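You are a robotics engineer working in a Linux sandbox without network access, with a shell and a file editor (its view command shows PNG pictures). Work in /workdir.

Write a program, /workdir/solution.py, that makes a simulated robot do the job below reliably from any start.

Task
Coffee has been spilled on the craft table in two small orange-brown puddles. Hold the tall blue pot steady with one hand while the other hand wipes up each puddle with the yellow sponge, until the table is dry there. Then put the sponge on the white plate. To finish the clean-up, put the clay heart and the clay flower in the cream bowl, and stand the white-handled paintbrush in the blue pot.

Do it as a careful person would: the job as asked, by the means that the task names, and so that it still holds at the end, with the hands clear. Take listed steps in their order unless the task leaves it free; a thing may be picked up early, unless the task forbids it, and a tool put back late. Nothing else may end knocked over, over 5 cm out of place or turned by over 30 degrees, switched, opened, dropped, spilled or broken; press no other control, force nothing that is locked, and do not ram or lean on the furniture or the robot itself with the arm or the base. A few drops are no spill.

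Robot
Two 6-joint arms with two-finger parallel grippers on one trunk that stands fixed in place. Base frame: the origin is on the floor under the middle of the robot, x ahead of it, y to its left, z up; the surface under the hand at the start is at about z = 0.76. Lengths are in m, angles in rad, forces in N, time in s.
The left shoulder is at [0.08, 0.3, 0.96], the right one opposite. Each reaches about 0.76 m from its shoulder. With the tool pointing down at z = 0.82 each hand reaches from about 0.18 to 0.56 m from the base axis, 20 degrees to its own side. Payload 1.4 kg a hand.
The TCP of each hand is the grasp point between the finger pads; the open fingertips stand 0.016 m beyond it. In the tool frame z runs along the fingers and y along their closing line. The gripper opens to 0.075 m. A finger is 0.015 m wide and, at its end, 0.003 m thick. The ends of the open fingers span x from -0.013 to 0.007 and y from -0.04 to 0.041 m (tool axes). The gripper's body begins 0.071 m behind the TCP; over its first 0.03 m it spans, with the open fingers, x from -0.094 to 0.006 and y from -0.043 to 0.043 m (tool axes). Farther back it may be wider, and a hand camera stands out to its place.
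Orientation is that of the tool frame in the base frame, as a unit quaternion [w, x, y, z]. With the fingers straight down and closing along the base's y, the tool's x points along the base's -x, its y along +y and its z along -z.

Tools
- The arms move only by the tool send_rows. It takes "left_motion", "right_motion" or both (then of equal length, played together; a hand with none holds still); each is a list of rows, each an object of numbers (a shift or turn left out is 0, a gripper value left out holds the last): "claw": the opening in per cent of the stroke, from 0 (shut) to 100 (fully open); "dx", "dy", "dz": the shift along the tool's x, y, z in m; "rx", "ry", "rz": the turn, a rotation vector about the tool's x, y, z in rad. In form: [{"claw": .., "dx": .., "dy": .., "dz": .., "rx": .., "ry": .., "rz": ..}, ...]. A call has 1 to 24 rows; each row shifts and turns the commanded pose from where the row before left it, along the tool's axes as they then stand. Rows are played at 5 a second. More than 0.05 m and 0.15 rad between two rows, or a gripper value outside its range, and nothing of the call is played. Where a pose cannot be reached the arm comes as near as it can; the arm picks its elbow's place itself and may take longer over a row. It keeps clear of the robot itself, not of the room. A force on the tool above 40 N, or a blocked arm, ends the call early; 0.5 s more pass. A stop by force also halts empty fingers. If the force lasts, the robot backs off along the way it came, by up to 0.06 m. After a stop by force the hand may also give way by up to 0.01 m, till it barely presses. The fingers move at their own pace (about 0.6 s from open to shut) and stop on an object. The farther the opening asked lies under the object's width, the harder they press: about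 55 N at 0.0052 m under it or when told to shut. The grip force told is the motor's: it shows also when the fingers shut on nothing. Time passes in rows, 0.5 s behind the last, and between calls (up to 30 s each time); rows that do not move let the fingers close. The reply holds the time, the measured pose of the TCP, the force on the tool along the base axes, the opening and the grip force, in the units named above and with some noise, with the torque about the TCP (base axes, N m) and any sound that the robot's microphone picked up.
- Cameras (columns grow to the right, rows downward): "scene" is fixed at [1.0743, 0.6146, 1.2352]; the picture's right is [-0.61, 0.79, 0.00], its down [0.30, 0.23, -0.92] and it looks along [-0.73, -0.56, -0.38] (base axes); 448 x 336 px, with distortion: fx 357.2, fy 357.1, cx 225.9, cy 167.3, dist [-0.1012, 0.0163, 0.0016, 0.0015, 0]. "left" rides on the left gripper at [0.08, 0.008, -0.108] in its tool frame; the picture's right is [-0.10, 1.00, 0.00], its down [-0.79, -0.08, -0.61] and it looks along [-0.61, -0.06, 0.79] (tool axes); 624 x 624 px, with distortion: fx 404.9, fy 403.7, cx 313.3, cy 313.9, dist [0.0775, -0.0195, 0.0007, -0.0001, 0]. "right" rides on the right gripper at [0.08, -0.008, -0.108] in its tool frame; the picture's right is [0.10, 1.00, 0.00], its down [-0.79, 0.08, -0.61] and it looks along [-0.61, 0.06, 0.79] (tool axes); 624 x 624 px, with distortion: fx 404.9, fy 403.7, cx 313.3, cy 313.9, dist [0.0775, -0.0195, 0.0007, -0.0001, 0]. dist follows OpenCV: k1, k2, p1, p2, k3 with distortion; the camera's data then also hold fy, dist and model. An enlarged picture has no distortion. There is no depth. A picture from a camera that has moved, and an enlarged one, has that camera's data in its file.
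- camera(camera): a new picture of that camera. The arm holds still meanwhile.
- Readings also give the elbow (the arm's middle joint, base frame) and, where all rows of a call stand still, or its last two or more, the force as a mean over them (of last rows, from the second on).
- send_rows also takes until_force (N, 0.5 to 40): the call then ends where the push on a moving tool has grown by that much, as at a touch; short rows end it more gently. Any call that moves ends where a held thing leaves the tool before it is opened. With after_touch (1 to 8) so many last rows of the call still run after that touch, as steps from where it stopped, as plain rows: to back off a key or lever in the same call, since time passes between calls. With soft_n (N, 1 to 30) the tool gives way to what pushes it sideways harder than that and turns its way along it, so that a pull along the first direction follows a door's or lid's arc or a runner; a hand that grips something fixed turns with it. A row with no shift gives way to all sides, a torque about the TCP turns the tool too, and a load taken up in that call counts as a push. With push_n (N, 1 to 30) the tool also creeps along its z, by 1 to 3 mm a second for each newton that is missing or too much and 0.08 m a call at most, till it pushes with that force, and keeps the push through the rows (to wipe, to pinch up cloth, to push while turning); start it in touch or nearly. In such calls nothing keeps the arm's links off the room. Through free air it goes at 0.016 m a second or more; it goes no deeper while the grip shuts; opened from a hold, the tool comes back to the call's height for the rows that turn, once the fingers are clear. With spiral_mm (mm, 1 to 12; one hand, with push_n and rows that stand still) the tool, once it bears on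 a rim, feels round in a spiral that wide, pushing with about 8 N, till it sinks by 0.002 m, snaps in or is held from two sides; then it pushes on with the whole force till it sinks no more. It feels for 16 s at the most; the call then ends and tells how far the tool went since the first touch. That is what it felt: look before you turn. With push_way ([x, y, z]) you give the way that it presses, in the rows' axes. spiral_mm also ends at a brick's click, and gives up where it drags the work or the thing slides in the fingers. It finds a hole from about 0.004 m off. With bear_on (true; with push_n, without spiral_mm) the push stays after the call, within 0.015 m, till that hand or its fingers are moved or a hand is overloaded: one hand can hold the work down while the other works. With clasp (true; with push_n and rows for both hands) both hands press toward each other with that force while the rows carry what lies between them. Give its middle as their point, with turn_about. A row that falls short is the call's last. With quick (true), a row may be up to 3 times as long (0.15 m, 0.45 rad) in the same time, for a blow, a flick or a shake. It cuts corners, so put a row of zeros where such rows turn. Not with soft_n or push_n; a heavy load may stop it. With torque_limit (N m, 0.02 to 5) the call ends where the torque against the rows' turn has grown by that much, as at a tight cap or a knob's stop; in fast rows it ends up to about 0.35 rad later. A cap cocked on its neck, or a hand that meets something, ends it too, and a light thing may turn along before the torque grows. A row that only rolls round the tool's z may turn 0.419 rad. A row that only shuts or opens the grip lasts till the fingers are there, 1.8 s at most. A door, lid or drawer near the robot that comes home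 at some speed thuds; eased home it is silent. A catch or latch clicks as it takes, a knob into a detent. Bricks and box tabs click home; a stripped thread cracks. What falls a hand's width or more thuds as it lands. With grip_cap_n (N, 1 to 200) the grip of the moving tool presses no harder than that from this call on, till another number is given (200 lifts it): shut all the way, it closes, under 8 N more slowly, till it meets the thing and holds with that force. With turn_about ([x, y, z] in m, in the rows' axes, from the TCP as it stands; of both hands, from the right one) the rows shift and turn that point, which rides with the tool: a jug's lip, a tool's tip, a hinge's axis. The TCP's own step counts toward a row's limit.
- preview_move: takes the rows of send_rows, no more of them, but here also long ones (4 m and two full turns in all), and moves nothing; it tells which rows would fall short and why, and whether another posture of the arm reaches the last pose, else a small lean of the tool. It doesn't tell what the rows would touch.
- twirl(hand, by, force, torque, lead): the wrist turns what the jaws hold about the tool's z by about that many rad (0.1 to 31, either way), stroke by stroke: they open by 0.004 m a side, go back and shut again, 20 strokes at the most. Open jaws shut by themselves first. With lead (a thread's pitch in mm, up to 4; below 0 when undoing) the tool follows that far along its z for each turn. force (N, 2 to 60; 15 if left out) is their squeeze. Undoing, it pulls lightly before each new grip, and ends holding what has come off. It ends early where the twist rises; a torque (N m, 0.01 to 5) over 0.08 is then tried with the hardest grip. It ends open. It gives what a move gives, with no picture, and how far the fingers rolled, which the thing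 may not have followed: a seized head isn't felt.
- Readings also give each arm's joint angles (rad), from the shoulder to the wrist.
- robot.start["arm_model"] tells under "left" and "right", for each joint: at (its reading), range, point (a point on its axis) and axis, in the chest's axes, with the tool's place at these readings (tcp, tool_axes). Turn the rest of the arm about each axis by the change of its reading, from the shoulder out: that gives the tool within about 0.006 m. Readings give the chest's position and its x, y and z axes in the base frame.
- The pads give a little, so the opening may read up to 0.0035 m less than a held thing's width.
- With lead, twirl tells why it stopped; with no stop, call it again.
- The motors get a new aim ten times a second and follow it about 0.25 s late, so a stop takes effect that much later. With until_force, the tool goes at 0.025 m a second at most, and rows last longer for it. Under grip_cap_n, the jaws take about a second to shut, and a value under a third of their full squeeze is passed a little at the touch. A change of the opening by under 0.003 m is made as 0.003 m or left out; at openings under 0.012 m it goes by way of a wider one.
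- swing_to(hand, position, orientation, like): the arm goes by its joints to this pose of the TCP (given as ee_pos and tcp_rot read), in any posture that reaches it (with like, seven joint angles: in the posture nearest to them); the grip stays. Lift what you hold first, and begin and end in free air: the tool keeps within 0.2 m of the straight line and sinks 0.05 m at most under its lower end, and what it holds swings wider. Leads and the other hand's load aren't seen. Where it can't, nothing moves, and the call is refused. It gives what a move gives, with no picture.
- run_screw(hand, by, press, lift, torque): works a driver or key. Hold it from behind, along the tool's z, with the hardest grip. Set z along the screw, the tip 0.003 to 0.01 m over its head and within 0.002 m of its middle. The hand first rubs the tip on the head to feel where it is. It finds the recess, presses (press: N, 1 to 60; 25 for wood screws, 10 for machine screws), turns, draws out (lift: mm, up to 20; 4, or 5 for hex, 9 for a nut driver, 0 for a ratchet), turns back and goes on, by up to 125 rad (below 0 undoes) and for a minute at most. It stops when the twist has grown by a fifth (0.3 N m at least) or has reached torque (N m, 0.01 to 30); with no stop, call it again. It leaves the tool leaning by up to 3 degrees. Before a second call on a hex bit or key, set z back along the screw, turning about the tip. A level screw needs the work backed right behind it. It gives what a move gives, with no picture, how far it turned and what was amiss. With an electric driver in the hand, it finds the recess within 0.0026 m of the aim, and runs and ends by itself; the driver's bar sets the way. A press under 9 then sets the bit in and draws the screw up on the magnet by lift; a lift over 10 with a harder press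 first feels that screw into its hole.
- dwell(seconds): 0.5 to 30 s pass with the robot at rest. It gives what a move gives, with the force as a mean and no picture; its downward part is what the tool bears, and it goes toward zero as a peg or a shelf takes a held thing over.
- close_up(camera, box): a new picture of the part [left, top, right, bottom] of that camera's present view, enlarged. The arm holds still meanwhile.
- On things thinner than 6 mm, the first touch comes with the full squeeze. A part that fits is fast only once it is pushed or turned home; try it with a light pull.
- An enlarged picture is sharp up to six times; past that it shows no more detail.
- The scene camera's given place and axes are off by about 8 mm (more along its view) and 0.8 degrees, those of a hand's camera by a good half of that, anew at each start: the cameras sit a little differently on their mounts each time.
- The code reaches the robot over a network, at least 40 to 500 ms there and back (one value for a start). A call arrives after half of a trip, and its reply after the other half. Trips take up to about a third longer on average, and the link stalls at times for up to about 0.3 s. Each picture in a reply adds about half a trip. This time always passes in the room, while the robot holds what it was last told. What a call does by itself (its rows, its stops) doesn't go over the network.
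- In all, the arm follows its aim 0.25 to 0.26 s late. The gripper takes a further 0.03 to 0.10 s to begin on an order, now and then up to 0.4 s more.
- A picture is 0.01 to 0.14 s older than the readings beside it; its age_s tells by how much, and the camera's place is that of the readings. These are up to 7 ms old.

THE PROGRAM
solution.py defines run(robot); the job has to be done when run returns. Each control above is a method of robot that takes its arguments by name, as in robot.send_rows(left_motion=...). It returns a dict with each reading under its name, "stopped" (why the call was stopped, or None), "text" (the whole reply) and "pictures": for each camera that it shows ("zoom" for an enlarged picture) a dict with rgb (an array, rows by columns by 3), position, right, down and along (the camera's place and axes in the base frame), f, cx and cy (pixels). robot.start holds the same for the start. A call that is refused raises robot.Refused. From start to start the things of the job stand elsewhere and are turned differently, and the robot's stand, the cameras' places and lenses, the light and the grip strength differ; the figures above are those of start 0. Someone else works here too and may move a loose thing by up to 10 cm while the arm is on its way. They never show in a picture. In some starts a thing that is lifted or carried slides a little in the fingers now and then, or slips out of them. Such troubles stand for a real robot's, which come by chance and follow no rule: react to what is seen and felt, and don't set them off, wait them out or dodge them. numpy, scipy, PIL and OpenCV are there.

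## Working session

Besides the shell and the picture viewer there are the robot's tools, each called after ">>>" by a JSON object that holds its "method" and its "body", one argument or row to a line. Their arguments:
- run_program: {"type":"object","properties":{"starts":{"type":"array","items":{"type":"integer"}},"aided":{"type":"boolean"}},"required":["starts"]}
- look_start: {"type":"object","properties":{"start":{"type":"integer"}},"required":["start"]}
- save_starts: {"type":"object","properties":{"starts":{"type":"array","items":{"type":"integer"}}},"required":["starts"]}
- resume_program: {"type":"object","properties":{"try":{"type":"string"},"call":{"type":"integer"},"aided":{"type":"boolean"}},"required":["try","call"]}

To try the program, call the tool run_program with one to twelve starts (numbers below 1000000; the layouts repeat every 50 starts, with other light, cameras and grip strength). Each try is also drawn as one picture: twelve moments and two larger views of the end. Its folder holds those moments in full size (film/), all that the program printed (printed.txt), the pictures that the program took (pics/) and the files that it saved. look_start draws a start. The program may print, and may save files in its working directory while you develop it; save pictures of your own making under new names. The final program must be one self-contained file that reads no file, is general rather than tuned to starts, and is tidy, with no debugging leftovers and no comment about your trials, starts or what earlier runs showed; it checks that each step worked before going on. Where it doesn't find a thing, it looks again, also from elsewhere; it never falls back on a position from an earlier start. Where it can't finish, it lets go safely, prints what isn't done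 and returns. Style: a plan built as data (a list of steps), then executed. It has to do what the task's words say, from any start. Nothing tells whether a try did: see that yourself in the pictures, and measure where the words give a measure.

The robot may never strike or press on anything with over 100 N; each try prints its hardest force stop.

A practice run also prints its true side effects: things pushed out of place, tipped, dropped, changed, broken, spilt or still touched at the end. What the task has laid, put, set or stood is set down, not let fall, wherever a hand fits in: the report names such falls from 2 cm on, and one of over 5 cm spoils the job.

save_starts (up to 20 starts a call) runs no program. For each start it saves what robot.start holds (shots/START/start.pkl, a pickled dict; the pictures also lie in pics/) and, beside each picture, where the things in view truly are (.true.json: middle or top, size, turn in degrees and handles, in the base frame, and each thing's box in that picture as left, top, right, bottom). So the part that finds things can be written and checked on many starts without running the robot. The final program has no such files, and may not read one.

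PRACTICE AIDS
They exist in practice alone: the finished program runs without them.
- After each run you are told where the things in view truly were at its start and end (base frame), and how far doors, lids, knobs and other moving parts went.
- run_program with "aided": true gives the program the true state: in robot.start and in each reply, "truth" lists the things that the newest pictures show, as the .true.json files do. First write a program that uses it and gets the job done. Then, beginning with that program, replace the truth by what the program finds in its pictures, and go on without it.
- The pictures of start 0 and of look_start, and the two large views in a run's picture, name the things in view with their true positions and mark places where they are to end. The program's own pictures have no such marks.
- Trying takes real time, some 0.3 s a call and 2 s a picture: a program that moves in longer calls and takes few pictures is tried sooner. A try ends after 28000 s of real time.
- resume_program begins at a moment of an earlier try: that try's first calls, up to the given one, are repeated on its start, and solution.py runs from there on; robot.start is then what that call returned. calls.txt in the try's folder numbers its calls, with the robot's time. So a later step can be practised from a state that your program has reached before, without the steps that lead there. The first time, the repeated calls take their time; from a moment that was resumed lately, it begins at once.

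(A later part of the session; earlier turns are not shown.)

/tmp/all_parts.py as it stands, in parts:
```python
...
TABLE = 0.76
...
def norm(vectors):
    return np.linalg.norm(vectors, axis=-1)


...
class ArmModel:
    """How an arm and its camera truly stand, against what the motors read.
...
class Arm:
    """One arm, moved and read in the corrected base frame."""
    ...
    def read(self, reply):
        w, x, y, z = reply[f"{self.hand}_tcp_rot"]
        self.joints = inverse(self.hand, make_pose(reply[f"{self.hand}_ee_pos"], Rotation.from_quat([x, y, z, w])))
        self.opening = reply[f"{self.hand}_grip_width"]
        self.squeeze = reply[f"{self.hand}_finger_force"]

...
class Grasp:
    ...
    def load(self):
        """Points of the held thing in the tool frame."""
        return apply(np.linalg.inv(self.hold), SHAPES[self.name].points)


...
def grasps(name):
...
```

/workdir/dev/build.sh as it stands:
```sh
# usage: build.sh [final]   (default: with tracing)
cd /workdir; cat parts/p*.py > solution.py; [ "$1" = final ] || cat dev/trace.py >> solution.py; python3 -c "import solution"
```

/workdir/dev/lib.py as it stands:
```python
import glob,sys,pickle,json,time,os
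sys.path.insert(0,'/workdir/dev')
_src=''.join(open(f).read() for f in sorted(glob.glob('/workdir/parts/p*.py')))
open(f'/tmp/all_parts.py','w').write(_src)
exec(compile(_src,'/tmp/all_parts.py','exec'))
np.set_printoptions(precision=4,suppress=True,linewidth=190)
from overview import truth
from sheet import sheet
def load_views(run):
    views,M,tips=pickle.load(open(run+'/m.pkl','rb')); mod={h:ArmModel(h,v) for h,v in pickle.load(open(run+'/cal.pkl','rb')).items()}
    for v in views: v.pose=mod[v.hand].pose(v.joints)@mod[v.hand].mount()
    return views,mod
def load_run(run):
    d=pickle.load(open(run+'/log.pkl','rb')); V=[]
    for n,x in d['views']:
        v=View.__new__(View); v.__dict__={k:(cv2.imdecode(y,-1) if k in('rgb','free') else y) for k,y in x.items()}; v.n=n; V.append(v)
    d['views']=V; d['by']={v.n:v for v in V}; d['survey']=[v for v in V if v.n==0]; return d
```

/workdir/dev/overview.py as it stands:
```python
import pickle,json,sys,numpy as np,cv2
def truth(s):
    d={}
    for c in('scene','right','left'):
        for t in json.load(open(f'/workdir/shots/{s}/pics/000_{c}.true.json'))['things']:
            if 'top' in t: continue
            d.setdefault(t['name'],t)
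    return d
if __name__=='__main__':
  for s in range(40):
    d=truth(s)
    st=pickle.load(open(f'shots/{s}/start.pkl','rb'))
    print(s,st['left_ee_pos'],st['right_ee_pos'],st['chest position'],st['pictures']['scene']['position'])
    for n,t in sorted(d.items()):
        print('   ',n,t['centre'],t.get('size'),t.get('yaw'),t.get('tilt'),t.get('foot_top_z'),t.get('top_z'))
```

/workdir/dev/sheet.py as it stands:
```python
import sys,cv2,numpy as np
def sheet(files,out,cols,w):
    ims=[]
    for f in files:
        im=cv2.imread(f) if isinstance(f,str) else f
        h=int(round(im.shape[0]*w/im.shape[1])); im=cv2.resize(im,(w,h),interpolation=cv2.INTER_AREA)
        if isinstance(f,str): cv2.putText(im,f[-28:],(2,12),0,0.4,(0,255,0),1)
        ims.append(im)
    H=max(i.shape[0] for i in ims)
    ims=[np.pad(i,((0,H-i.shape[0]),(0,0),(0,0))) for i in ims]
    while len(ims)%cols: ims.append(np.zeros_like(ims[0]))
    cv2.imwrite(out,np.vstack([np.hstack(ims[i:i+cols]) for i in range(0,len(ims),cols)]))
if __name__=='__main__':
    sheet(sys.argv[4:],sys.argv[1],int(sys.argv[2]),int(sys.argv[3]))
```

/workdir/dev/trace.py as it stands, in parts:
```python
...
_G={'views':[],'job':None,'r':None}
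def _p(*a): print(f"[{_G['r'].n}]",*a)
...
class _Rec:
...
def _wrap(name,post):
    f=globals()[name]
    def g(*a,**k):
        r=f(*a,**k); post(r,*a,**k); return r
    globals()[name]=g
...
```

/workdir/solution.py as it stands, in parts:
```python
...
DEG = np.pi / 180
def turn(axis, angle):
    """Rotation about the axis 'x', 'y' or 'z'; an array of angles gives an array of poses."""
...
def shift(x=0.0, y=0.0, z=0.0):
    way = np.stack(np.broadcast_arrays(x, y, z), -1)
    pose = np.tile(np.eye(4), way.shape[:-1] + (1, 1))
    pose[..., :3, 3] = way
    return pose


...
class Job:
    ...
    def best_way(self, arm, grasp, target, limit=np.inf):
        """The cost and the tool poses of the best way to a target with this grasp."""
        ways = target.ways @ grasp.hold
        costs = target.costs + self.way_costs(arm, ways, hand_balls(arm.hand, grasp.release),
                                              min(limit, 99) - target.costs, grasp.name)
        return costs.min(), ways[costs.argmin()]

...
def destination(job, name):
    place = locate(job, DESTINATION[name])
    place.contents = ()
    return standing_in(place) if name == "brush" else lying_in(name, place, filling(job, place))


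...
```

```bash
cd /workdir && sh dev/build.sh && cat >> solution.py <<'E'
_wrap('rod_scores',lambda r,*a:_p('   rod',r.max().round(2),r.argmax()-90,r[87:94].max().round(2)))
_wb=watch_brush
def _fake(job,arm,g):
    if g.name=='brush' and not _G.get('faked') and int(_time.time()*1e3)%2:
        a=np.random.default_rng(int(_time.time()*1e3)).choice([-25,-12,12,25]); h=g.hold@shift(z=.012)@turn('y',a*DEG)@shift(z=-.012)
        if np.isfinite(job.best_way(arm,replace(g,hold=h),destination(job,'brush'))[0]+job.best_way(arm,g,destination(job,'brush'))[0]):
            _G['faked']=1; print('test: believed hold turned by',a); arm.grasp=replace(g,hold=h)
_wrap('pick_up',lambda r,*a:_fake(*a))
E
tail -8 solution.py | head -1 >> dev/trace.py; python3 -c "import solution"
```

```text
(no output)
```

>>> {"method": "run_program", "body": {
  "starts": [79,107,89,59,24,32,35,36,53,56,76,51],
  "aided": true
}}

```text
start 79: the program ran to its end; ended at 427 s after 182 calls; force stops 0; side effects: none; picture: runs/020_start79/film.png
truly, at the start (base frame, m): brush pot middle [0.446, -0.121, 0.808], turned 97.0 degrees; sponge middle [0.548, 0.14, 0.776]; side plate middle [0.615, 0.417, 0.77], turned 65.0 degrees; clay heart middle [0.69, -0.225, 0.766], turned 180.0 degrees; cereal bowl middle [0.518, -0.381, 0.794], turned -162.0 degrees; clay flower middle [0.634, -0.131, 0.777], turned 56.0 degrees; flat paintbrush middle [0.542, -0.141, 0.764], turned 81.0 degrees; brush pot top [0.446, -0.121, 0.764], turned 97.0 degrees
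truly, at the end (base frame, m): brush pot middle [0.449, -0.12, 0.808], turned 93.0 degrees; sponge middle [0.618, 0.421, 0.782]; side plate middle [0.615, 0.417, 0.77], turned 65.0 degrees; cereal bowl middle [0.518, -0.381, 0.794], turned -162.0 degrees; clay flower middle [0.517, -0.379, 0.798], turned 47.0 degrees; flat paintbrush middle [0.448, -0.099, 0.845], turned 95.0 degrees; brush pot top [0.449, -0.12, 0.764], turned 93.0 degrees
truly, parts that move: left table drawer slides from 0 (shut) to 330 (open) mm: 0 at the start, 0 to 0 on the way, 0 at the end; right table drawer slides from 0 (shut) to 330 (open) mm: 0 at the start, 0 to 0 on the way, 0 at the end; silver bottle flip lid turns from 0 (shut) to 150 (open) degrees: -0 at the start, -0 to -0 on the way, -0 at the end; raw sienna bottle flip lid turns from 0 (shut) to 150 (open) degrees: 0 at the start, 0 to 0 on the way, 0 at the end; snow white bottle flip lid turns from 0 (shut) to 150 (open) degrees: -0 at the start, -0 to -0 on the way, -0 at the end
All done.
cpu 54 MB 398

start 107: the program ran to its end; ended at 483 s after 226 calls; force stops 0; side effects: none; picture: runs/020_start107/film.png
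truly, at the start (base frame, m): brush pot middle [0.426, -0.12, 0.808], turned -148.0 degrees; sponge middle [0.498, 0.14, 0.776]; side plate middle [0.582, 0.338, 0.77], turned 84.0 degrees; clay heart middle [0.604, -0.283, 0.766], turned -175.0 degrees; cereal bowl middle [0.521, -0.453, 0.794], turned -16.0 degrees; clay flower middle [0.629, -0.037, 0.777], turned 52.0 degrees; flat paintbrush middle [0.532, -0.142, 0.764], turned 107.0 degrees; brush pot top [0.426, -0.12, 0.764], turned -148.0 degrees
truly, at the end (base frame, m): brush pot middle [0.428, -0.119, 0.808], turned -151.0 degrees; sponge middle [0.584, 0.338, 0.782]; side plate middle [0.582, 0.338, 0.77], turned 84.0 degrees; cereal bowl middle [0.521, -0.455, 0.794], turned -16.0 degrees; clay flower middle [0.519, -0.447, 0.798], turned 79.0 degrees; flat paintbrush middle [0.428, -0.098, 0.845], turned 96.0 degrees; brush pot top [0.428, -0.119, 0.764], turned -151.0 degrees; left table drawer middle [0.58, 0.38, 0.653], slid to 0.0 (shut 0.0, open 0.33); right table drawer middle [0.579, -0.34, 0.653], slid to 0.0 (shut 0.0, open 0.33)
truly, parts that move: left table drawer slides from 0 (shut) to 330 (open) mm: 0 at the start, 0 to 0 on the way, 0 at the end; right table drawer slides from 0 (shut) to 330 (open) mm: 0 at the start, 0 to 0 on the way, 0 at the end; raw sienna bottle flip lid turns from 0 (shut) to 150 (open) degrees: 0 at the start, 0 to 0 on the way, 0 at the end; silver bottle flip lid turns from 0 (shut) to 150 (open) degrees: -0 at the start, -0 to -0 on the way, -0 at the end
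put the clay flower in the bowl: stopped in row 4 (right hand): the held thing left the tool; the commanded pose is now the measured one
stand the paintbrush in the pot: the brush is not seen where it was
All done.
cpu 68 MB 396

start 89: the program ran to its end; ended at 418 s after 203 calls; force stops 0; side effects: none; picture: runs/020_start89/film.png
truly, at the start (base frame, m): brush pot middle [0.483, -0.15, 0.808], turned -151.0 degrees; sponge middle [0.505, 0.103, 0.776]; side plate middle [0.441, 0.381, 0.77], turned -160.0 degrees; clay heart middle [0.552, -0.293, 0.766], turned -24.0 degrees; cereal bowl middle [0.56, -0.463, 0.794], turned -124.0 degrees; clay flower middle [0.619, -0.193, 0.777], turned -1.0 degrees; flat paintbrush middle [0.384, -0.259, 0.764], turned 100.0 degrees; brush pot top [0.483, -0.15, 0.764], turned -151.0 degrees
truly, at the end (base frame, m): brush pot middle [0.485, -0.147, 0.808], turned -154.0 degrees; sponge middle [0.442, 0.383, 0.782]; side plate middle [0.441, 0.381, 0.77], turned -160.0 degrees; cereal bowl middle [0.56, -0.463, 0.794], turned -124.0 degrees; clay flower middle [0.563, -0.468, 0.798], turned -59.0 degrees; flat paintbrush middle [0.505, -0.153, 0.845], turned -8.0 degrees; brush pot top [0.485, -0.147, 0.764], turned -154.0 degrees; right table drawer middle [0.579, -0.39, 0.653], slid to 0.0 (shut 0.0, open 0.33)
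truly, parts that move: left table drawer slides from 0 (shut) to 330 (open) mm: 0 at the start, 0 to 0 on the way, 0 at the end; right table drawer slides from 0 (shut) to 330 (open) mm: 0 at the start, 0 to 0 on the way, 0 at the end; silver bottle flip lid turns from 0 (shut) to 150 (open) degrees: -0 at the start, -0 to -0 on the way, -0 at the end; raw sienna bottle flip lid turns from 0 (shut) to 150 (open) degrees: 0 at the start, 0 to 0 on the way, 0 at the end; snow white bottle flip lid turns from 0 (shut) to 150 (open) degrees: -0 at the start, -0 to -0 on the way, -0 at the end
put the clay heart in the bowl: the heart is not seen where it was
All done.
cpu 61 MB 377

start 59: the program ran to its end; ended at 452 s after 214 calls; force stops 0; side effects: none; picture: runs/020_start59/film.png
truly, at the start (base frame, m): brush pot middle [0.523, -0.221, 0.808], turned 170.0 degrees; sponge middle [0.498, 0.14, 0.776]; side plate middle [0.58, 0.352, 0.77], turned 170.0 degrees; clay heart middle [0.627, -0.273, 0.766], turned 140.0 degrees; cereal bowl middle [0.525, -0.424, 0.794], turned -4.0 degrees; clay flower middle [0.616, -0.074, 0.777], turned 82.0 degrees; flat paintbrush middle [0.403, -0.25, 0.764], turned -91.0 degrees; brush pot top [0.523, -0.221, 0.764], turned 170.0 degrees; fine paintbrush middle [0.48, -0.733, 0.764], turned -89.0 degrees
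truly, at the end (base frame, m): brush pot middle [0.528, -0.219, 0.808], turned 177.0 degrees; sponge middle [0.581, 0.351, 0.782]; side plate middle [0.58, 0.352, 0.77], turned 170.0 degrees; clay heart middle [0.528, -0.421, 0.774], turned 164.0 degrees; cereal bowl middle [0.525, -0.424, 0.794], turned -4.0 degrees; clay flower middle [0.528, -0.426, 0.798], turned 56.0 degrees; flat paintbrush middle [0.541, -0.203, 0.845], turned 56.0 degrees; brush pot top [0.528, -0.219, 0.764], turned 177.0 degrees; right table drawer middle [0.579, -0.34, 0.653], slid to 0.0 (shut 0.0, open 0.33)
truly, parts that move: left table drawer slides from 0 (shut) to 330 (open) mm: 0 at the start, 0 to 0 on the way, 0 at the end; right table drawer slides from 0 (shut) to 330 (open) mm: 0 at the start, 0 to 0 on the way, 0 at the end; silver bottle flip lid turns from 0 (shut) to 150 (open) degrees: -0 at the start, -0 to -0 on the way, -0 at the end; raw sienna bottle flip lid turns from 0 (shut) to 150 (open) degrees: 0 at the start, 0 to 0 on the way, 0 at the end
stand the paintbrush in the pot: the brush is not seen where it was
test: believed hold turned by -12
stand the paintbrush in the pot: the brush has swivelled in the fingers
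All done.
cpu 61 MB 403

start 24: the program ran to its end; ended at 440 s after 202 calls; force stops 0; side effects: none; picture: runs/020_start24/film.png
truly, at the start (base frame, m): brush pot middle [0.44, -0.2, 0.808], turned 38.0 degrees; sponge middle [0.562, 0.099, 0.776]; side plate middle [0.544, 0.325, 0.77], turned -123.0 degrees; clay heart middle [0.69, -0.275, 0.766], turned 180.0 degrees; cereal bowl middle [0.546, -0.396, 0.794], turned -91.0 degrees; clay flower middle [0.59, -0.19, 0.777], turned -62.0 degrees; flat paintbrush middle [0.537, -0.268, 0.764], turned 180.0 degrees; brush pot top [0.44, -0.2, 0.764], turned 38.0 degrees
truly, at the end (base frame, m): brush pot middle [0.445, -0.197, 0.808], turned 32.0 degrees; sponge middle [0.543, 0.328, 0.782]; side plate middle [0.544, 0.325, 0.77], turned -123.0 degrees; cereal bowl middle [0.546, -0.396, 0.794], turned -91.0 degrees; clay flower middle [0.544, -0.397, 0.798], turned -150.0 degrees; flat paintbrush middle [0.429, -0.219, 0.853], turned -138.0 degrees; brush pot top [0.445, -0.197, 0.764], turned 32.0 degrees
truly, parts that move: left table drawer slides from 0 (shut) to 330 (open) mm: 0 at the start, 0 to 0 on the way, 0 at the end; right table drawer slides from 0 (shut) to 330 (open) mm: 0 at the start, 0 to 0 on the way, 0 at the end; silver bottle flip lid turns from 0 (shut) to 150 (open) degrees: -0 at the start, -0 to -0 on the way, -0 at the end; raw sienna bottle flip lid turns from 0 (shut) to 150 (open) degrees: 0 at the start, 0 to 0 on the way, 0 at the end; snow white bottle flip lid turns from 0 (shut) to 150 (open) degrees: -0 at the start, -0 to -0 on the way, -0 at the end
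put the clay flower in the bowl: the flower is not seen where it was
put the clay flower in the bowl: the flower is not seen where it was
All done.
cpu 61 MB 383

start 32: the program ran to its end; ended at 422 s after 205 calls; force stops 0; side effects: none; picture: runs/020_start32/film.png
truly, at the start (base frame, m): brush pot middle [0.487, -0.219, 0.808], turned 13.0 degrees; sponge middle [0.448, 0.09, 0.776]; side plate middle [0.518, 0.266, 0.77], turned -112.0 degrees; clay heart middle [0.59, -0.275, 0.766], turned 180.0 degrees; cereal bowl middle [0.415, -0.413, 0.794], turned 179.0 degrees; clay flower middle [0.579, -0.101, 0.777], turned 22.0 degrees; flat paintbrush middle [0.342, -0.188, 0.764], turned 60.0 degrees; brush pot top [0.487, -0.219, 0.764], turned 13.0 degrees; fine paintbrush middle [0.43, -0.783, 0.764], turned -89.0 degrees; left table drawer middle [0.53, 0.33, 0.653], slid to 0.0 (shut 0.0, open 0.33); red paint dish middle [0.55, -0.68, 0.773], turned 180.0 degrees
truly, at the end (base frame, m): brush pot middle [0.485, -0.216, 0.808], turned 18.0 degrees; sponge middle [0.521, 0.266, 0.782]; side plate middle [0.518, 0.266, 0.77], turned -112.0 degrees; clay heart middle [0.416, -0.413, 0.774], turned 93.0 degrees; cereal bowl middle [0.415, -0.413, 0.794], turned 179.0 degrees; clay flower middle [0.411, -0.413, 0.798], turned 60.0 degrees; flat paintbrush middle [0.497, -0.234, 0.845], turned -47.0 degrees; brush pot top [0.485, -0.216, 0.764], turned 18.0 degrees; left table drawer middle [0.53, 0.33, 0.653], slid to 0.0 (shut 0.0, open 0.33); right table drawer middle [0.529, -0.39, 0.653], slid to 0.0 (shut 0.0, open 0.33)
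truly, parts that move: left table drawer slides from 0 (shut) to 330 (open) mm: 0 at the start, 0 to 0 on the way, 0 at the end; right table drawer slides from 0 (shut) to 330 (open) mm: 0 at the start, 0 to 0 on the way, 0 at the end; silver bottle flip lid turns from 0 (shut) to 150 (open) degrees: -0 at the start, -0 to -0 on the way, -0 at the end; raw sienna bottle flip lid turns from 0 (shut) to 150 (open) degrees: 0 at the start, 0 to 0 on the way, 0 at the end
test: believed hold turned by 25
stand the paintbrush in the pot: the brush has swivelled in the fingers
All done.
cpu 58 MB 400

start 35: the program ran to its end; ended at 409 s after 192 calls; force stops 0; side effects: none; picture: runs/020_start35/film.png
truly, at the start (base frame, m): brush pot middle [0.458, -0.097, 0.808], turned -129.0 degrees; sponge middle [0.498, 0.14, 0.776]; side plate middle [0.567, 0.408, 0.77], turned 0.0 degrees; clay heart middle [0.64, -0.225, 0.766], turned 180.0 degrees; cereal bowl middle [0.53, -0.419, 0.794], turned 176.0 degrees; clay flower middle [0.615, -0.034, 0.777], turned 5.0 degrees; flat paintbrush middle [0.447, -0.25, 0.764], turned 143.0 degrees; brush pot top [0.458, -0.097, 0.764], turned -129.0 degrees
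truly, at the end (base frame, m): brush pot middle [0.46, -0.094, 0.808], turned -132.0 degrees; sponge middle [0.568, 0.408, 0.782]; side plate middle [0.567, 0.408, 0.77], turned 0.0 degrees; cereal bowl middle [0.531, -0.421, 0.794], turned 176.0 degrees; clay flower middle [0.534, -0.42, 0.798], turned 15.0 degrees; flat paintbrush middle [0.455, -0.074, 0.845], turned 101.0 degrees; brush pot top [0.46, -0.094, 0.764], turned -132.0 degrees; right table drawer middle [0.579, -0.34, 0.653], slid to 0.0 (shut 0.0, open 0.33)
truly, parts that move: left table drawer slides from 0 (shut) to 330 (open) mm: 0 at the start, 0 to 0 on the way, 0 at the end; right table drawer slides from 0 (shut) to 330 (open) mm: 0 at the start, 0 to 0 on the way, 0 at the end; silver bottle flip lid turns from 0 (shut) to 150 (open) degrees: -0 at the start, -0 to -0 on the way, -0 at the end; ivory bottle flip lid turns from 0 (shut) to 150 (open) degrees: -0 at the start, -0 to -0 on the way, -0 at the end; raw sienna bottle flip lid turns from 0 (shut) to 150 (open) degrees: 0 at the start, 0 to 0 on the way, 0 at the end; snow white bottle flip lid turns from 0 (shut) to 150 (open) degrees: -0 at the start, -0 to -0 on the way, -0 at the end
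test: believed hold turned by 12
stand the paintbrush in the pot: the brush has swivelled in the fingers
All done.
cpu 56 MB 370

start 36: the program ran to its end; ended at 512 s after 222 calls; force stops 0; side effects: none; picture: runs/020_start36/film.png
truly, at the start (base frame, m): brush pot middle [0.435, -0.133, 0.808], turned -169.0 degrees; sponge middle [0.512, 0.147, 0.776]; side plate middle [0.501, 0.409, 0.77], turned -57.0 degrees; clay heart middle [0.628, -0.248, 0.766], turned -111.0 degrees; cereal bowl middle [0.527, -0.396, 0.794], turned -98.0 degrees; clay flower middle [0.607, -0.083, 0.777], turned -161.0 degrees; flat paintbrush middle [0.424, -0.267, 0.764], turned -18.0 degrees; brush pot top [0.435, -0.133, 0.764], turned -169.0 degrees
truly, at the end (base frame, m): brush pot middle [0.437, -0.127, 0.808], turned -178.0 degrees; sponge middle [0.503, 0.41, 0.782]; side plate middle [0.501, 0.409, 0.77], turned -57.0 degrees; clay heart middle [0.527, -0.391, 0.774], turned -145.0 degrees; cereal bowl middle [0.527, -0.396, 0.794], turned -98.0 degrees; clay flower middle [0.527, -0.395, 0.798], turned 179.0 degrees; flat paintbrush middle [0.44, -0.106, 0.845], turned 87.0 degrees; brush pot top [0.437, -0.127, 0.764], turned -178.0 degrees; right table drawer middle [0.579, -0.34, 0.653], slid to 0.0 (shut 0.0, open 0.33); left table drawer middle [0.58, 0.38, 0.653], slid to 0.0 (shut 0.0, open 0.33); red paint dish middle [0.6, -0.63, 0.773], turned 180.0 degrees
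truly, parts that move: left table drawer slides from 0 (shut) to 330 (open) mm: 0 at the start, 0 to 0 on the way, 0 at the end; right table drawer slides from 0 (shut) to 330 (open) mm: 0 at the start, 0 to 0 on the way, 0 at the end; silver bottle flip lid turns from 0 (shut) to 150 (open) degrees: -0 at the start, -0 to -0 on the way, -0 at the end; raw sienna bottle flip lid turns from 0 (shut) to 150 (open) degrees: 0 at the start, 0 to 0 on the way, 0 at the end; snow white bottle flip lid turns from 0 (shut) to 150 (open) degrees: -0 at the start, -0 to -0 on the way, -0 at the end; golden yellow bottle flip lid turns from 0 (shut) to 150 (open) degrees: 0 at the start, 0 to 0 on the way, 0 at the end
put the clay heart in the bowl: stopped in row 3 (right hand): the held thing left the tool; the commanded pose is now the measured one
put the clay heart in the bowl: the heart is nowhere to be seen
put the clay flower in the bowl: stopped in row 7 (right hand): the held thing left the tool; the commanded pose is now the measured one
Not done: put the clay heart in the bowl
cpu 70 MB 395

start 53: the program ran to its end; ended at 677 s after 308 calls; force stops 0; side effects: none; picture: runs/020_start53/film.png
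truly, at the start (base frame, m): brush pot middle [0.565, -0.129, 0.808], turned -41.0 degrees; sponge middle [0.46, 0.152, 0.776]; side plate middle [0.413, 0.34, 0.77], turned -100.0 degrees; clay heart middle [0.59, -0.225, 0.766], turned 180.0 degrees; cereal bowl middle [0.389, -0.38, 0.794], turned -6.0 degrees; clay flower middle [0.558, -0.022, 0.777], turned 88.0 degrees; flat paintbrush middle [0.41, -0.182, 0.764], turned -156.0 degrees; brush pot top [0.565, -0.129, 0.764], turned -41.0 degrees; fine paintbrush middle [0.43, -0.733, 0.764], turned -89.0 degrees; red paint dish middle [0.55, -0.63, 0.773], turned 180.0 degrees; wide paintbrush middle [0.47, -0.733, 0.764], turned -89.0 degrees
truly, at the end (base frame, m): brush pot middle [0.566, -0.13, 0.808], turned -42.0 degrees; sponge middle [0.413, 0.342, 0.782]; side plate middle [0.413, 0.34, 0.77], turned -100.0 degrees; clay heart middle [0.39, -0.379, 0.774], turned -178.0 degrees; cereal bowl middle [0.389, -0.38, 0.794], turned -6.0 degrees; clay flower middle [0.488, -0.173, 0.777], turned 38.0 degrees; flat paintbrush middle [0.582, -0.144, 0.845], turned -51.0 degrees; brush pot top [0.566, -0.13, 0.764], turned -42.0 degrees; right table drawer middle [0.529, -0.34, 0.653], slid to 0.0 (shut 0.0, open 0.33); red paint dish middle [0.55, -0.63, 0.773], turned 180.0 degrees; fine paintbrush middle [0.43, -0.733, 0.764], turned -89.0 degrees
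truly, parts that move: left table drawer slides from 0 (shut) to 330 (open) mm: 0 at the start, 0 to 0 on the way, 0 at the end; right table drawer slides from 0 (shut) to 330 (open) mm: 0 at the start, 0 to 0 on the way, 0 at the end; silver bottle flip lid turns from 0 (shut) to 150 (open) degrees: -0 at the start, -0 to -0 on the way, -0 at the end; raw sienna bottle flip lid turns from 0 (shut) to 150 (open) degrees: 0 at the start, 0 to 0 on the way, 0 at the end; snow white bottle flip lid turns from 0 (shut) to 150 (open) degrees: -0 at the start, -0 to -0 on the way, -0 at the end
put the clay flower in the bowl: the fingers did not get round the flower
put the clay flower in the bowl: stopped in row 9 (right hand): the held thing left the tool; the commanded pose is now the measured one
put the clay flower in the bowl: the flower did not come up
put the clay flower in the bowl: stopped in row 1 (right hand): the held thing left the tool; the commanded pose is now the measured one
put the clay flower in the bowl: the flower is not seen where it was
put the clay flower in the bowl: the fingers did not get round the flower
put the clay flower in the bowl: the flower is not seen where it was
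put the clay flower in the bowl: the fingers did not get round the flower
test: believed hold turned by -12
stand the paintbrush in the pot: the brush has swivelled in the fingers
Not done: put the clay flower in the bowl
cpu 117 MB 392

start 56: the program ran to its end; ended at 444 s after 206 calls; force stops 0; side effects: none; picture: runs/020_start56/film.png
truly, at the start (base frame, m): brush pot middle [0.455, -0.201, 0.808], turned -141.0 degrees; sponge middle [0.548, 0.09, 0.776]; side plate middle [0.548, 0.276, 0.77], turned 115.0 degrees; clay heart middle [0.69, -0.275, 0.766], turned 180.0 degrees; cereal bowl middle [0.542, -0.501, 0.794], turned 129.0 degrees; clay flower middle [0.66, -0.121, 0.777], turned 168.0 degrees; flat paintbrush middle [0.576, -0.36, 0.764], turned 176.0 degrees; brush pot top [0.455, -0.201, 0.764], turned -141.0 degrees
truly, at the end (base frame, m): brush pot middle [0.459, -0.198, 0.808], turned -147.0 degrees; sponge middle [0.547, 0.276, 0.782]; side plate middle [0.548, 0.276, 0.77], turned 115.0 degrees; cereal bowl middle [0.542, -0.501, 0.794], turned 129.0 degrees; clay flower middle [0.543, -0.503, 0.798], turned 58.0 degrees; flat paintbrush middle [0.461, -0.177, 0.845], turned 96.0 degrees; brush pot top [0.459, -0.198, 0.764], turned -147.0 degrees
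truly, parts that move: left table drawer slides from 0 (shut) to 330 (open) mm: 0 at the start, 0 to 0 on the way, 0 at the end; right table drawer slides from 0 (shut) to 330 (open) mm: 0 at the start, 0 to 0 on the way, 0 at the end; silver bottle flip lid turns from 0 (shut) to 150 (open) degrees: -0 at the start, -0 to -0 on the way, -0 at the end; raw sienna bottle flip lid turns from 0 (shut) to 150 (open) degrees: 0 at the start, 0 to 0 on the way, 0 at the end; snow white bottle flip lid turns from 0 (shut) to 150 (open) degrees: -0 at the start, -0 to -0 on the way, -0 at the end
put the clay flower in the bowl: stopped in row 11 (right hand): the held thing left the tool; the commanded pose is now the measured one
test: believed hold turned by -12
stand the paintbrush in the pot: the brush has swivelled in the fingers
All done.
cpu 58 MB 376

start 76: the program ran to its end; ended at 370 s after 180 calls; force stops 0; side effects: none; picture: runs/020_start76/film.png
truly, at the start (base frame, m): brush pot middle [0.481, -0.293, 0.808], turned 32.0 degrees; sponge middle [0.436, 0.142, 0.776]; side plate middle [0.507, 0.379, 0.77], turned -81.0 degrees; clay heart middle [0.572, -0.231, 0.766], turned 93.0 degrees; cereal bowl middle [0.498, -0.433, 0.794], turned 89.0 degrees; clay flower middle [0.581, -0.13, 0.777], turned 180.0 degrees; flat paintbrush middle [0.512, -0.1, 0.764], turned -93.0 degrees; brush pot top [0.481, -0.293, 0.764], turned 32.0 degrees; fine paintbrush middle [0.43, -0.733, 0.764], turned -89.0 degrees; red paint dish middle [0.55, -0.63, 0.773], turned 180.0 degrees; wide paintbrush middle [0.47, -0.733, 0.764], turned -89.0 degrees
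truly, at the end (base frame, m): brush pot middle [0.481, -0.293, 0.808], turned 32.0 degrees; sponge middle [0.505, 0.379, 0.782]; side plate middle [0.507, 0.379, 0.77], turned -81.0 degrees; clay heart middle [0.5, -0.44, 0.774], turned 45.0 degrees; cereal bowl middle [0.498, -0.433, 0.794], turned 89.0 degrees; clay flower middle [0.502, -0.436, 0.798], turned 134.0 degrees; flat paintbrush middle [0.501, -0.298, 0.845], turned -3.0 degrees; brush pot top [0.481, -0.293, 0.764], turned 32.0 degrees; right table drawer middle [0.529, -0.34, 0.653], slid to 0.0 (shut 0.0, open 0.33); red paint dish middle [0.55, -0.63, 0.773], turned 180.0 degrees; fine paintbrush middle [0.43, -0.733, 0.764], turned -89.0 degrees
truly, parts that move: left table drawer slides from 0 (shut) to 330 (open) mm: 0 at the start, 0 to 0 on the way, 0 at the end; right table drawer slides from 0 (shut) to 330 (open) mm: 0 at the start, 0 to 0 on the way, 0 at the end; silver bottle flip lid turns from 0 (shut) to 150 (open) degrees: -0 at the start, -0 to -0 on the way, -0 at the end; raw sienna bottle flip lid turns from 0 (shut) to 150 (open) degrees: 0 at the start, 0 to 0 on the way, 0 at the end; snow white bottle flip lid turns from 0 (shut) to 150 (open) degrees: -0 at the start, -0 to -0 on the way, -0 at the end
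All done.
cpu 56 MB 371

start 51: the program ran to its end; ended at 405 s after 191 calls; force stops 0; side effects: none; picture: runs/020_start51/film.png
truly, at the start (base frame, m): brush pot middle [0.469, -0.256, 0.808], turned -110.0 degrees; sponge middle [0.498, 0.09, 0.776]; side plate middle [0.544, 0.375, 0.77], turned -92.0 degrees; clay heart middle [0.64, -0.275, 0.766], turned 180.0 degrees; cereal bowl middle [0.467, -0.471, 0.794], turned 133.0 degrees; clay flower middle [0.613, -0.138, 0.777], turned -165.0 degrees; flat paintbrush middle [0.417, -0.33, 0.764], turned 179.0 degrees; brush pot top [0.469, -0.256, 0.764], turned -110.0 degrees
truly, at the end (base frame, m): brush pot middle [0.468, -0.256, 0.808], turned -111.0 degrees; sponge middle [0.545, 0.376, 0.782]; side plate middle [0.544, 0.375, 0.77], turned -92.0 degrees; clay heart middle [0.467, -0.472, 0.774], turned 155.0 degrees; cereal bowl middle [0.465, -0.472, 0.794], turned 134.0 degrees; clay flower middle [0.468, -0.476, 0.798], turned 133.0 degrees; flat paintbrush middle [0.469, -0.277, 0.845], turned -101.0 degrees; brush pot top [0.468, -0.256, 0.764], turned -111.0 degrees; right table drawer middle [0.579, -0.39, 0.653], slid to 0.0 (shut 0.0, open 0.33)
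truly, parts that move: left table drawer slides from 0 (shut) to 330 (open) mm: 0 at the start, 0 to 0 on the way, 0 at the end; right table drawer slides from 0 (shut) to 330 (open) mm: 0 at the start, 0 to 0 on the way, 0 at the end; silver bottle flip lid turns from 0 (shut) to 150 (open) degrees: -0 at the start, -0 to -0 on the way, -0 at the end; raw sienna bottle flip lid turns from 0 (shut) to 150 (open) degrees: 0 at the start, 0 to 0 on the way, 0 at the end; stone taupe bottle flip lid turns from 0 (shut) to 150 (open) degrees: -0 at the start, -0 to -0 on the way, -0 at the end
All done.
cpu 57 MB 396
```

```bash
cd /workdir; grep -h "rod\|test:" runs/020*/trace.txt | tr '\n' ';' | cut -c1-1500; echo; echo == 36; sed -n '/STEP put the clay heart/,/STEP stand/p' runs/020_start36/trace.txt | grep -v "slide miss" | cut -c1-150; echo == 53; sed -n '/STEP put the clay flower/,/STEP stand/p' runs/020_start53/trace.txt | grep -v "slide miss" | cut -c1-150
```

```text
[212]    rod 1.0 -2 1.0;[186]    rod 0.95 -2 0.95;test: believed hold turned by 25;[176]    rod 0.8 -25 0.32;[178]    rod 0.89 -26 0.26;[180]    rod 0.94 -83 0.25;[187]    rod 0.92 1 0.92;test: believed hold turned by 12;[164]    rod 0.94 -14 0.46;[166]    rod 1.0 -14 0.4;[168]    rod 1.0 -14 0.29;[175]    rod 0.98 -1 0.98;[205]    rod 1.0 -3 1.0;[171]    rod 0.0 20 0.0;[174]    rod 0.8 2 0.8;[177]    rod 1.0 -4 1.0;test: believed hold turned by -12;[277]    rod 0.89 11 0.55;[279]    rod 0.43 13 0.37;[281]    rod 0.86 12 0.52;[287]    rod 0.12 13 0.0;[290]    rod 0.96 0 0.96;[292]    rod 0.99 -1 0.99;test: believed hold turned by -12;[182]    rod 1.0 10 0.34;[184]    rod 0.91 10 0.48;[186]    rod 0.77 10 0.29;[192]    rod 0.92 0 0.92;test: believed hold turned by -12;[188]    rod 0.65 13 0.27;[190]    rod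 0.64 14 0.26;[192]    rod 0.65 13 0.36;[197]    rod 0.95 88 0.95;[199]    rod 0.82 1 0.82;[163]    rod 0.87 0 0.87;[165]    rod 0.88 1 0.88;[166]    rod 1.0 -1 1.0;[185]    rod 0.9 0 0.9;

== 36
[94] STEP put the clay heart in the bowl
[95] grasp heart right w51 tilt35 c1.5 [ 0.008 -0.001]
[98]    see heart(0.624,-0.252,-110) s0.89 v1.00
[102]    see heart(0.622,-0.252,-112) s0.81 v1.00
[104]    held w50.0 F28.0
[105]    inhand heart [-1.  6.  3.] tilt 1 0 w 0.05 at [ 0.591 -0.251  0.841]
[107]    see bowl(0.527,-0.405,0) s0.91 v0.66
[109]    see bowl(0.529,-0.404,0) s0.84 v0.64
[111]    see bowl(0.526,-0.403,0) s0.98 v0.61
[113]    inhand heart [1. 9. 5.] tilt 10 8 w 0.049 at [ 0.533 -0.397  0.778]
[114]    inhand heart [18. 13. 14.] tilt 0 8 w 0.0205 at [ 0.527 -0.391  0.774]
put the clay heart in the bowl: stopped in row 3 (right hand): the held thing left the tool; the commanded pose is now the measured one
[118]    see heart(0.726,-0.481,-138) s0.53 v1.00
[120]    see heart(0.706,-0.406,24) s0.49 v1.00
[122]    see heart(0.842,-0.486,133) s0.55 v1.00
[124]    see heart(0.684,-0.310,-174) s0.45 v1.00
[126]    see heart(0.329,-0.431,39) s0.45 v0.97
[128]    see heart(0.726,-0.479,-137) s0.55 v1.00
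[130]    see heart(0.718,-0.650,-49) s0.54 v1.00
[132]    see heart(0.692,-0.388,108) s0.50 v1.00
[134]    see heart(0.569,-0.086,-175) s0.37 v0.81
[136]    see heart(0.670,0.070,-36) s0.51 v1.00
[138]    see heart(0.684,0.396,-176) s0.53 v0.97
[140]    see heart(0.414,0.462,163) s0.39 v0.99
put the clay heart in the bowl: the heart is nowhere to be seen
[140] STEP put down what is held
[140] STEP put the clay flower in the bowl
[144] grasp flower right w57 tilt35 c1.3 [0.02 0.02]
[147]    see flower(0.604,-0.087,-159) s0.71 v1.00
[152]    see flower(0.604,-0.089,-159) s0.64 v0.99
[157]    held w58.7 F44.3
[158]    inhand flower [13.  1. 40.] tilt 0 1 w 0.0 at [ 0.597 -0.086  0.777]
put the clay flower in the bowl: stopped in row 7 (right hand): the held thing left the tool; the commanded pose is now the measured one
[161]    see flower(0.594,-0.090,-158) s0.84 v1.00
[162] grasp flower right w57 tilt30 c1.3 [0.019 0.019]
[165]    see flower(0.595,-0.090,-158) s0.75 v1.00
[168]    see flower(0.595,-0.091,-158) s0.67 v0.98
[172]    held w59.0 F40.7
[173]    inhand flower [-5.  2.  3.] tilt 2 1 w 0.059 at [ 0.577 -0.114  0.849]
[175]    see bowl(0.524,-0.399,0) s0.94 v0.62
[177]    see bowl(0.526,-0.395,0) s0.74 v0.54
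[179]    see bowl(0.526,-0.395,0) s0.68 v0.54
[189]    see flower(0.529,-0.398,179) s0.43 v1.00
[189] STEP stand the paintbrush in the pot
== 53
[125] STEP put the clay flower in the bowl
[126] grasp flower right w51 tilt40 c2.3 [ 0.017 -0.011]
[130]    see flower(0.553,-0.021,90) s0.67 v0.96
[133]    see flower(0.552,-0.020,91) s0.54 v1.00
[133]    see flower(0.549,-0.019,155) s0.52 v1.00
[136]    TRUTH moved flower [ 0.558 -0.022  0.777] [ 0.548 -0.038  0.777] 113.0 0
put the clay flower in the bowl: the fingers did not get round the flower
[140]    see pot(0.564,-0.126,0) s1.06 v1.00
[142]    see flower(0.545,-0.038,115) s0.78 v1.00
[144]    see brush(0.405,-0.186,-156) s1.00 v1.00
[145] grasp flower right w57 tilt40 c1.3 [0.02 0.02]
[148]    see flower(0.547,-0.041,116) s0.68 v0.96
[151]    see flower(0.548,-0.040,118) s0.58 v0.92
[153]    held w58.8 F50.2
[154]    inhand flower [19. -1. 49.] tilt 0 1 w 0.0 at [ 0.54  -0.042  0.777]
put the clay flower in the bowl: stopped in row 9 (right hand): the held thing left the tool; the commanded pose is now the measured one
[157]    see flower(0.537,-0.043,117) s0.81 v0.99
[158] grasp flower right w57 tilt40 c1.3 [0.02 0.02]
[162]    see flower(0.538,-0.043,117) s0.70 v0.96
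[165]    see flower(0.539,-0.044,119) s0.65 v0.86
[168]    held w58.8 F50.0
[169]    inhand flower [21. -3. 37.] tilt 72 1 w 0.06 at [ 0.507 -0.036  0.806]
put the clay flower in the bowl: the flower did not come up
[170]    inhand flower [ 19. -30.  80.] tilt 149 1 w 0.0 at [ 0.524 -0.072  0.777]
put the clay flower in the bowl: stopped in row 1 (right hand): the held thing left the tool; the commanded pose is now the measured one
[173]    see flower(0.523,-0.077,-44) s0.68 v0.88
[174] REARRANGE flower
[178]    see flower(0.534,-0.069,-47) s0.60 v0.68
[178]    see flower(0.542,-0.062,-59) s0.61 v0.82
[182]    TRUTH moved flower [ 0.524 -0.072  0.777] [ 0.464 -0.114  0.777] 45.0 148
[183]    TRUTH moved flower [ 0.464 -0.114  0.777] [ 0.45  -0.125  0.779] 67.0 145
[184]    TRUTH moved flower [ 0.45  -0.125  0.779] [ 0.444 -0.128  0.781] 78.0 138
[185]    TRUTH moved flower [ 0.444 -0.128  0.781] [ 0.46  -0.117  0.774] 61.0 153
[187]    see flower(0.464,-0.127,153) s0.62 v0.93
[189] grasp flower right w53 tilt30 c1.3 [ 0.027 -0.014]
[193]    see flower(0.467,-0.126,140) s0.44 v0.98
[193]    see flower(0.475,-0.134,107) s0.51 v0.96
[196]    see flower(0.474,-0.128,144) s0.19 v0.94
[196]    see flower(0.607,-0.079,19) s0.52 v0.70
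put the clay flower in the bowl: the flower is not seen where it was
[199]    see pot(0.565,-0.133,0) s1.07 v1.00
[201]    see flower(0.461,-0.127,152) s0.61 v1.00
[203]    see brush(0.405,-0.187,-165) s0.95 v1.00
[204] grasp flower right w52 tilt30 c1.2 [ 0.026 -0.015]
[207]    see flower(0.469,-0.126,138) s0.47 v0.98
[207]    see flower(0.476,-0.134,106) s0.54 v0.96
[210]    see flower(0.473,-0.135,137) s0.27 v0.94
[210]    see flower(0.497,-0.142,153) s0.34 v0.84
put the clay flower in the bowl: the fingers did not get round the flower
[219]    see pot(0.566,-0.133,0) s1.08 v1.00
[221]    see flower(0.477,-0.122,-33) s0.62 v0.99
[223]    see brush(0.407,-0.185,-165) s0.94 v1.00
[224] grasp flower right w57 tilt45 c2.3 [0.011 0.011]
[226]    see flower(0.482,-0.118,-20) s0.42 v0.92
[226]    see flower(0.497,-0.121,-46) s0.48 v0.85
[228]    see flower(0.487,-0.115,-26) s0.25 v0.90
[228]    see flower(0.487,-0.100,110) s0.38 v0.84
put the clay flower in the bowl: the flower is not seen where it was
[231]    see pot(0.565,-0.126,0) s1.08 v1.00
[233]    see flower(0.469,-0.123,-157) s0.62 v0.99
[235]    see brush(0.411,-0.184,-164) s0.96 v1.00
[236] grasp flower right w48 tilt15 c1.6 [ 0.001 -0.029]
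[239]    see flower(0.461,-0.120,-157) s0.56 v1.00
[242]    see flower(0.461,-0.119,-157) s0.51 v0.98
[242]    see flower(0.468,-0.122,-100) s0.55 v0.97
[247]    TRUTH moved flower [ 0.469 -0.119  0.774] [ 0.497 -0.161  0.774] 31.0 154
[247]    TRUTH moved brush [ 0.41  -0.182  0.764] [ 0.405 -0.189  0.764] -177.0 45
put the clay flower in the bowl: the fingers did not get round the flower
[248] STEP put down what is held
[249] STEP stand the paintbrush in the pot
```

```bash
cd /workdir && cat > dev/t_slip.py <<'E'
from lib import *
import re
name=sys.argv[1]; N=dict(flower='clay flower',heart='clay heart',brush='flat paintbrush',sponge='sponge')[name]
for run in sorted(glob.glob('runs/0[12]*')):
    if not os.path.exists(run+'/trace.txt') or run<'runs/'+(sys.argv[2:] or ['014'])[0]: continue
    T=open(run+'/trace.txt').read(); d=None
    for m in re.finditer(r'grasp %s (\w+) w(\d+) tilt(\S+) c\S+ \[\s*(\S+)\s+(\S+?)\s*\]\n(?:\[.*see.*\n|.*TRUTH.*\n)*\[(\d+)\]    held w(\S+) F(\S+)\n((?:.*\n){1,3})'%name,T):
        d=d or pickle.load(open(run+'/log.pkl','rb')); n=int(m[6]); h=m[1]
        class R: start=d['log'][n-1][2]
        a=Arm(R,h); a.model=ArmModel(h,d['cal'][h]); t=next((t for t in R.start.get('truth') or [] if t['name']==N),None)
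        G=min(grasps(name),key=lambda g:abs(np.degrees(np.arcsin(-g.hold[2,0]))-float(m[3]))+1e3*norm(g.hold[:2,3]-[float(m[4]),float(m[5])]))
        rel=''
        if t and 'yaw' in t:
            P=np.linalg.inv(shift(*t['centre'][:2],TABLE)@turn('z',t['yaw']*DEG))@a.pose; e=(P-G.hold)[:3,3]; y=G.hold[:3,1]; f=np.cross(y,[0,0,1])
            rel=f'fwd {e@f*1e3:4.0f} side {e@y*1e3:4.0f} up {e[2]*1e3:4.1f} bank {np.degrees(P[2,1]):4.1f}'
        nx=d['log'][n][2]
        print(run[5:].ljust(13),h[0],'w',m[2],'ang',f'{np.degrees(np.arctan2(G.hold[1,1],G.hold[0,1])):4.0f}','t',m[3].rjust(3),'held',m[7],m[8],rel,'after',nx[h+'_grip_width'],nx[h+'_finger_force'],'SLIP' if 'left the tool' in m[9] or 'come up' in m[9] else '')
E
python3 dev/t_slip.py flower
```

```text
014_start50   r w 51 ang -165 t  30 held 53.1 41.7 fwd   -0 side   -4 up -2.7 bank -0.3 after 0.0531 40.9 
014_start52   r w 65 ang  -25 t  30 held 65.0 41.4 fwd   -3 side    3 up -1.8 bank  0.0 after 0.065 41.3 
014_start54   r w 52 ang -110 t  30 held 53.3 40.0 fwd    0 side   -5 up -1.3 bank -0.1 after 0.0533 39.9 
014_start63   r w 48 ang  180 t  45 held 45.1 50.1 fwd    1 side    1 up -0.4 bank  0.0 after 0.0451 49.4 
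014_start66   r w 57 ang  -55 t  35 held 58.7 41.5 fwd   -8 side   -2 up -2.4 bank  0.2 after 0.0587 41.6 
014_start68   r w 51 ang   25 t  30 held 53.1 49.4 fwd   -7 side    1 up -2.4 bank -0.2 after 0.0531 50.1 
014_start78   r w 57 ang  -55 t  25 held 58.8 41.4 fwd    1 side   -1 up  0.4 bank  0.1 after 0.0024 0.0 SLIP
014_start78   r w 65 ang  -25 t  30 held 64.9 42.5 fwd    0 side    2 up  0.2 bank  0.5 after 0.0649 42.1 
014_start80   r w 57 ang  -50 t  25 held 58.9 43.0 fwd   -1 side   -0 up -0.5 bank  0.1 after 0.0589 43.2 
014_start88   r w 57 ang  125 t  40 held 58.8 40.6 fwd   -2 side    5 up -3.5 bank  0.1 after 0.0588 40.4 
015_start10   r w 51 ang   15 t  30 held 53.0 43.5 fwd   -2 side    2 up -0.8 bank -0.1 after 0.053 43.6 
015_start11   r w 51 ang   15 t  25 held 53.1 41.5 fwd   -3 side    1 up -2.0 bank  0.5 after 0.0531 40.1 
015_start12   r w 51 ang -160 t  40 held 53.1 44.1 fwd    4 side   -2 up -1.7 bank  0.1 after 0.0531 44.8 
015_start14   r w 53 ang -105 t  30 held 53.3 41.4 fwd    1 side   -5 up  0.1 bank -0.1 after 0.0533 41.8 
015_start15   r w 57 ang  125 t  40 held 58.6 49.9 fwd   -1 side    0 up  1.2 bank  0.1 after 0.0586 49.7 
015_start54   r w 52 ang -110 t  30 held 53.3 40.1 fwd   -1 side   -6 up -1.2 bank -0.1 after 0.0533 40.1 
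015_start57   r w 51 ang   25 t  40 held 53.2 42.8 fwd   -4 side    0 up -2.1 bank -0.3 after 0.0532 43.0 
015_start58   r w 52 ang -110 t  40 held 53.4 41.3 fwd   -2 side   -1 up -1.3 bank  0.4 after 0.0534 41.1 
015_start66   r w 57 ang  -50 t  35 held 58.9 41.1 fwd   -5 side    0 up -3.1 bank  0.3 after 0.0589 41.2 
015_start78   r w 57 ang  -50 t  25 held 58.8 42.1 fwd    1 side    1 up -0.2 bank  0.3 after 0.0588 42.1 
015_start81   r w 65 ang  -30 t  45 held 64.0 43.7 fwd   -3 side   -1 up -0.9 bank  0.1 after 0.064 43.7 
015_start9    r w 51 ang   15 t  25 held 53.0 40.3 fwd   -4 side   -1 up -1.9 bank  0.5 after 0.053 40.3 
019_start17   r w 57 ang  -50 t  25 held 59.0 41.0 fwd   -0 side    1 up  1.4 bank -0.1 after 0.059 40.6 
019_start19   r w 52 ang -110 t  35 held 53.3 42.6 fwd   -2 side   -2 up -1.2 bank  0.7 after 0.0533 42.8 
019_start20   r w 51 ang -165 t  25 held 53.2 42.2 fwd    0 side   -1 up -0.5 bank -0.2 after 0.0532 41.8 
019_start21   r w 51 ang -165 t  40 held 52.7 40.6 fwd    4 side   -4 up  0.1 bank  0.2 after 0.0527 39.9 
019_start23   r w 51 ang   15 t  30 held 53.0 50.0 fwd   -5 side    2 up -1.9 bank  0.2 after 0.053 50.2 
019_start25   r w 57 ang  -55 t  40 held 59.0 41.5 fwd    0 side    0 up  1.2 bank  0.2 after 0.059 41.5 
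019_start27   r w 51 ang   15 t  25 held 52.9 41.1 fwd   -1 side   -4 up  0.4 bank -0.1 after 0.0529 41.0 
019_start29   r w 52 ang   70 t  40 held 53.2 39.9 fwd    1 side    2 up  0.0 bank  0.1 after 0.0532 39.4 
019_start33   r w 57 ang  -55 t  45 held 58.7 41.5 fwd   -6 side    1 up -0.4 bank -0.0 after 0.0587 40.7 
019_start37   r w 51 ang -165 t  40 held 53.0 40.6 fwd   -2 side   -3 up -2.0 bank -0.0 after 0.053 40.7 
019_start39   r w 57 ang  125 t  30 held 58.7 41.4 fwd    1 side    4 up -0.1 bank  0.0 after 0.0587 41.5 
019_start57   r w 51 ang   25 t  40 held 53.2 42.1 fwd   -1 side   -1 up -1.1 bank -0.2 after 0.0532 42.4 
020_start107  r w 51 ang   20 t  40 held 53.1 44.1 fwd   -2 side   -2 up  0.5 bank  0.3 after 0.0531 43.8 
020_start107  r w 51 ang -150 t  30 held 44.1 40.0 fwd  -48 side   14 up -0.5 bank  0.1 after 0.0441 39.8 
020_start24   r w 51 ang -165 t  45 held 53.0 41.4 fwd    3 side    1 up -0.8 bank -0.1 after 0.053 41.2 
020_start32   r w 52 ang   65 t  30 held 51.9 49.8 fwd    1 side    1 up -1.9 bank -0.2 after 0.0519 49.4 
020_start35   r w 53 ang   75 t  45 held 53.0 40.0 fwd    1 side   -3 up -0.0 bank  0.1 after 0.053 40.5 
020_start36   r w 57 ang  -50 t  35 held 58.7 44.3 fwd   -4 side   -0 up -1.1 bank -0.2 after 0.0 0.1 SLIP
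020_start36   r w 57 ang  -55 t  30 held 59.0 40.7 fwd   -5 side   -0 up -2.0 bank  0.2 after 0.059 41.5 
020_start51   r w 52 ang -110 t  20 held 53.6 39.7 fwd   -3 side   -3 up -2.4 bank -0.1 after 0.0536 39.8 
020_start53   r w 57 ang  -50 t  40 held 58.8 50.2 fwd   -1 side   -2 up  0.6 bank -0.1 after 0.0 35.3 SLIP
020_start53   r w 57 ang  -50 t  40 held 58.8 50.0 fwd   -2 side   -2 up  0.6 bank -0.4 after 0.06 0.1 SLIP
020_start56   r w 57 ang  -50 t  30 held 58.8 39.9 fwd    1 side   -1 up  0.5 bank  0.3 after 0.0 21.4 SLIP
020_start56   r w 51 ang   20 t  25 held 53.3 40.9 fwd    2 side    1 up  1.1 bank  0.5 after 0.0533 41.2 
020_start59   r w 51 ang   20 t  25 held 53.2 38.7 fwd   -5 side    0 up -1.0 bank  0.1 after 0.0532 39.4 
020_start76   r w 52 ang -110 t  20 held 53.2 42.6 fwd   -3 side   -5 up  0.9 bank  0.1 after 0.0532 42.8 
020_start79   r w 52 ang   70 t  40 held 53.4 40.2 fwd    3 side    3 up  1.7 bank -0.1 after 0.0534 40.0 
020_start89   r w 57 ang  125 t  30 held 58.7 40.9 fwd    1 side    3 up -1.2 bank -0.0 after 0.0587 41.0 
```

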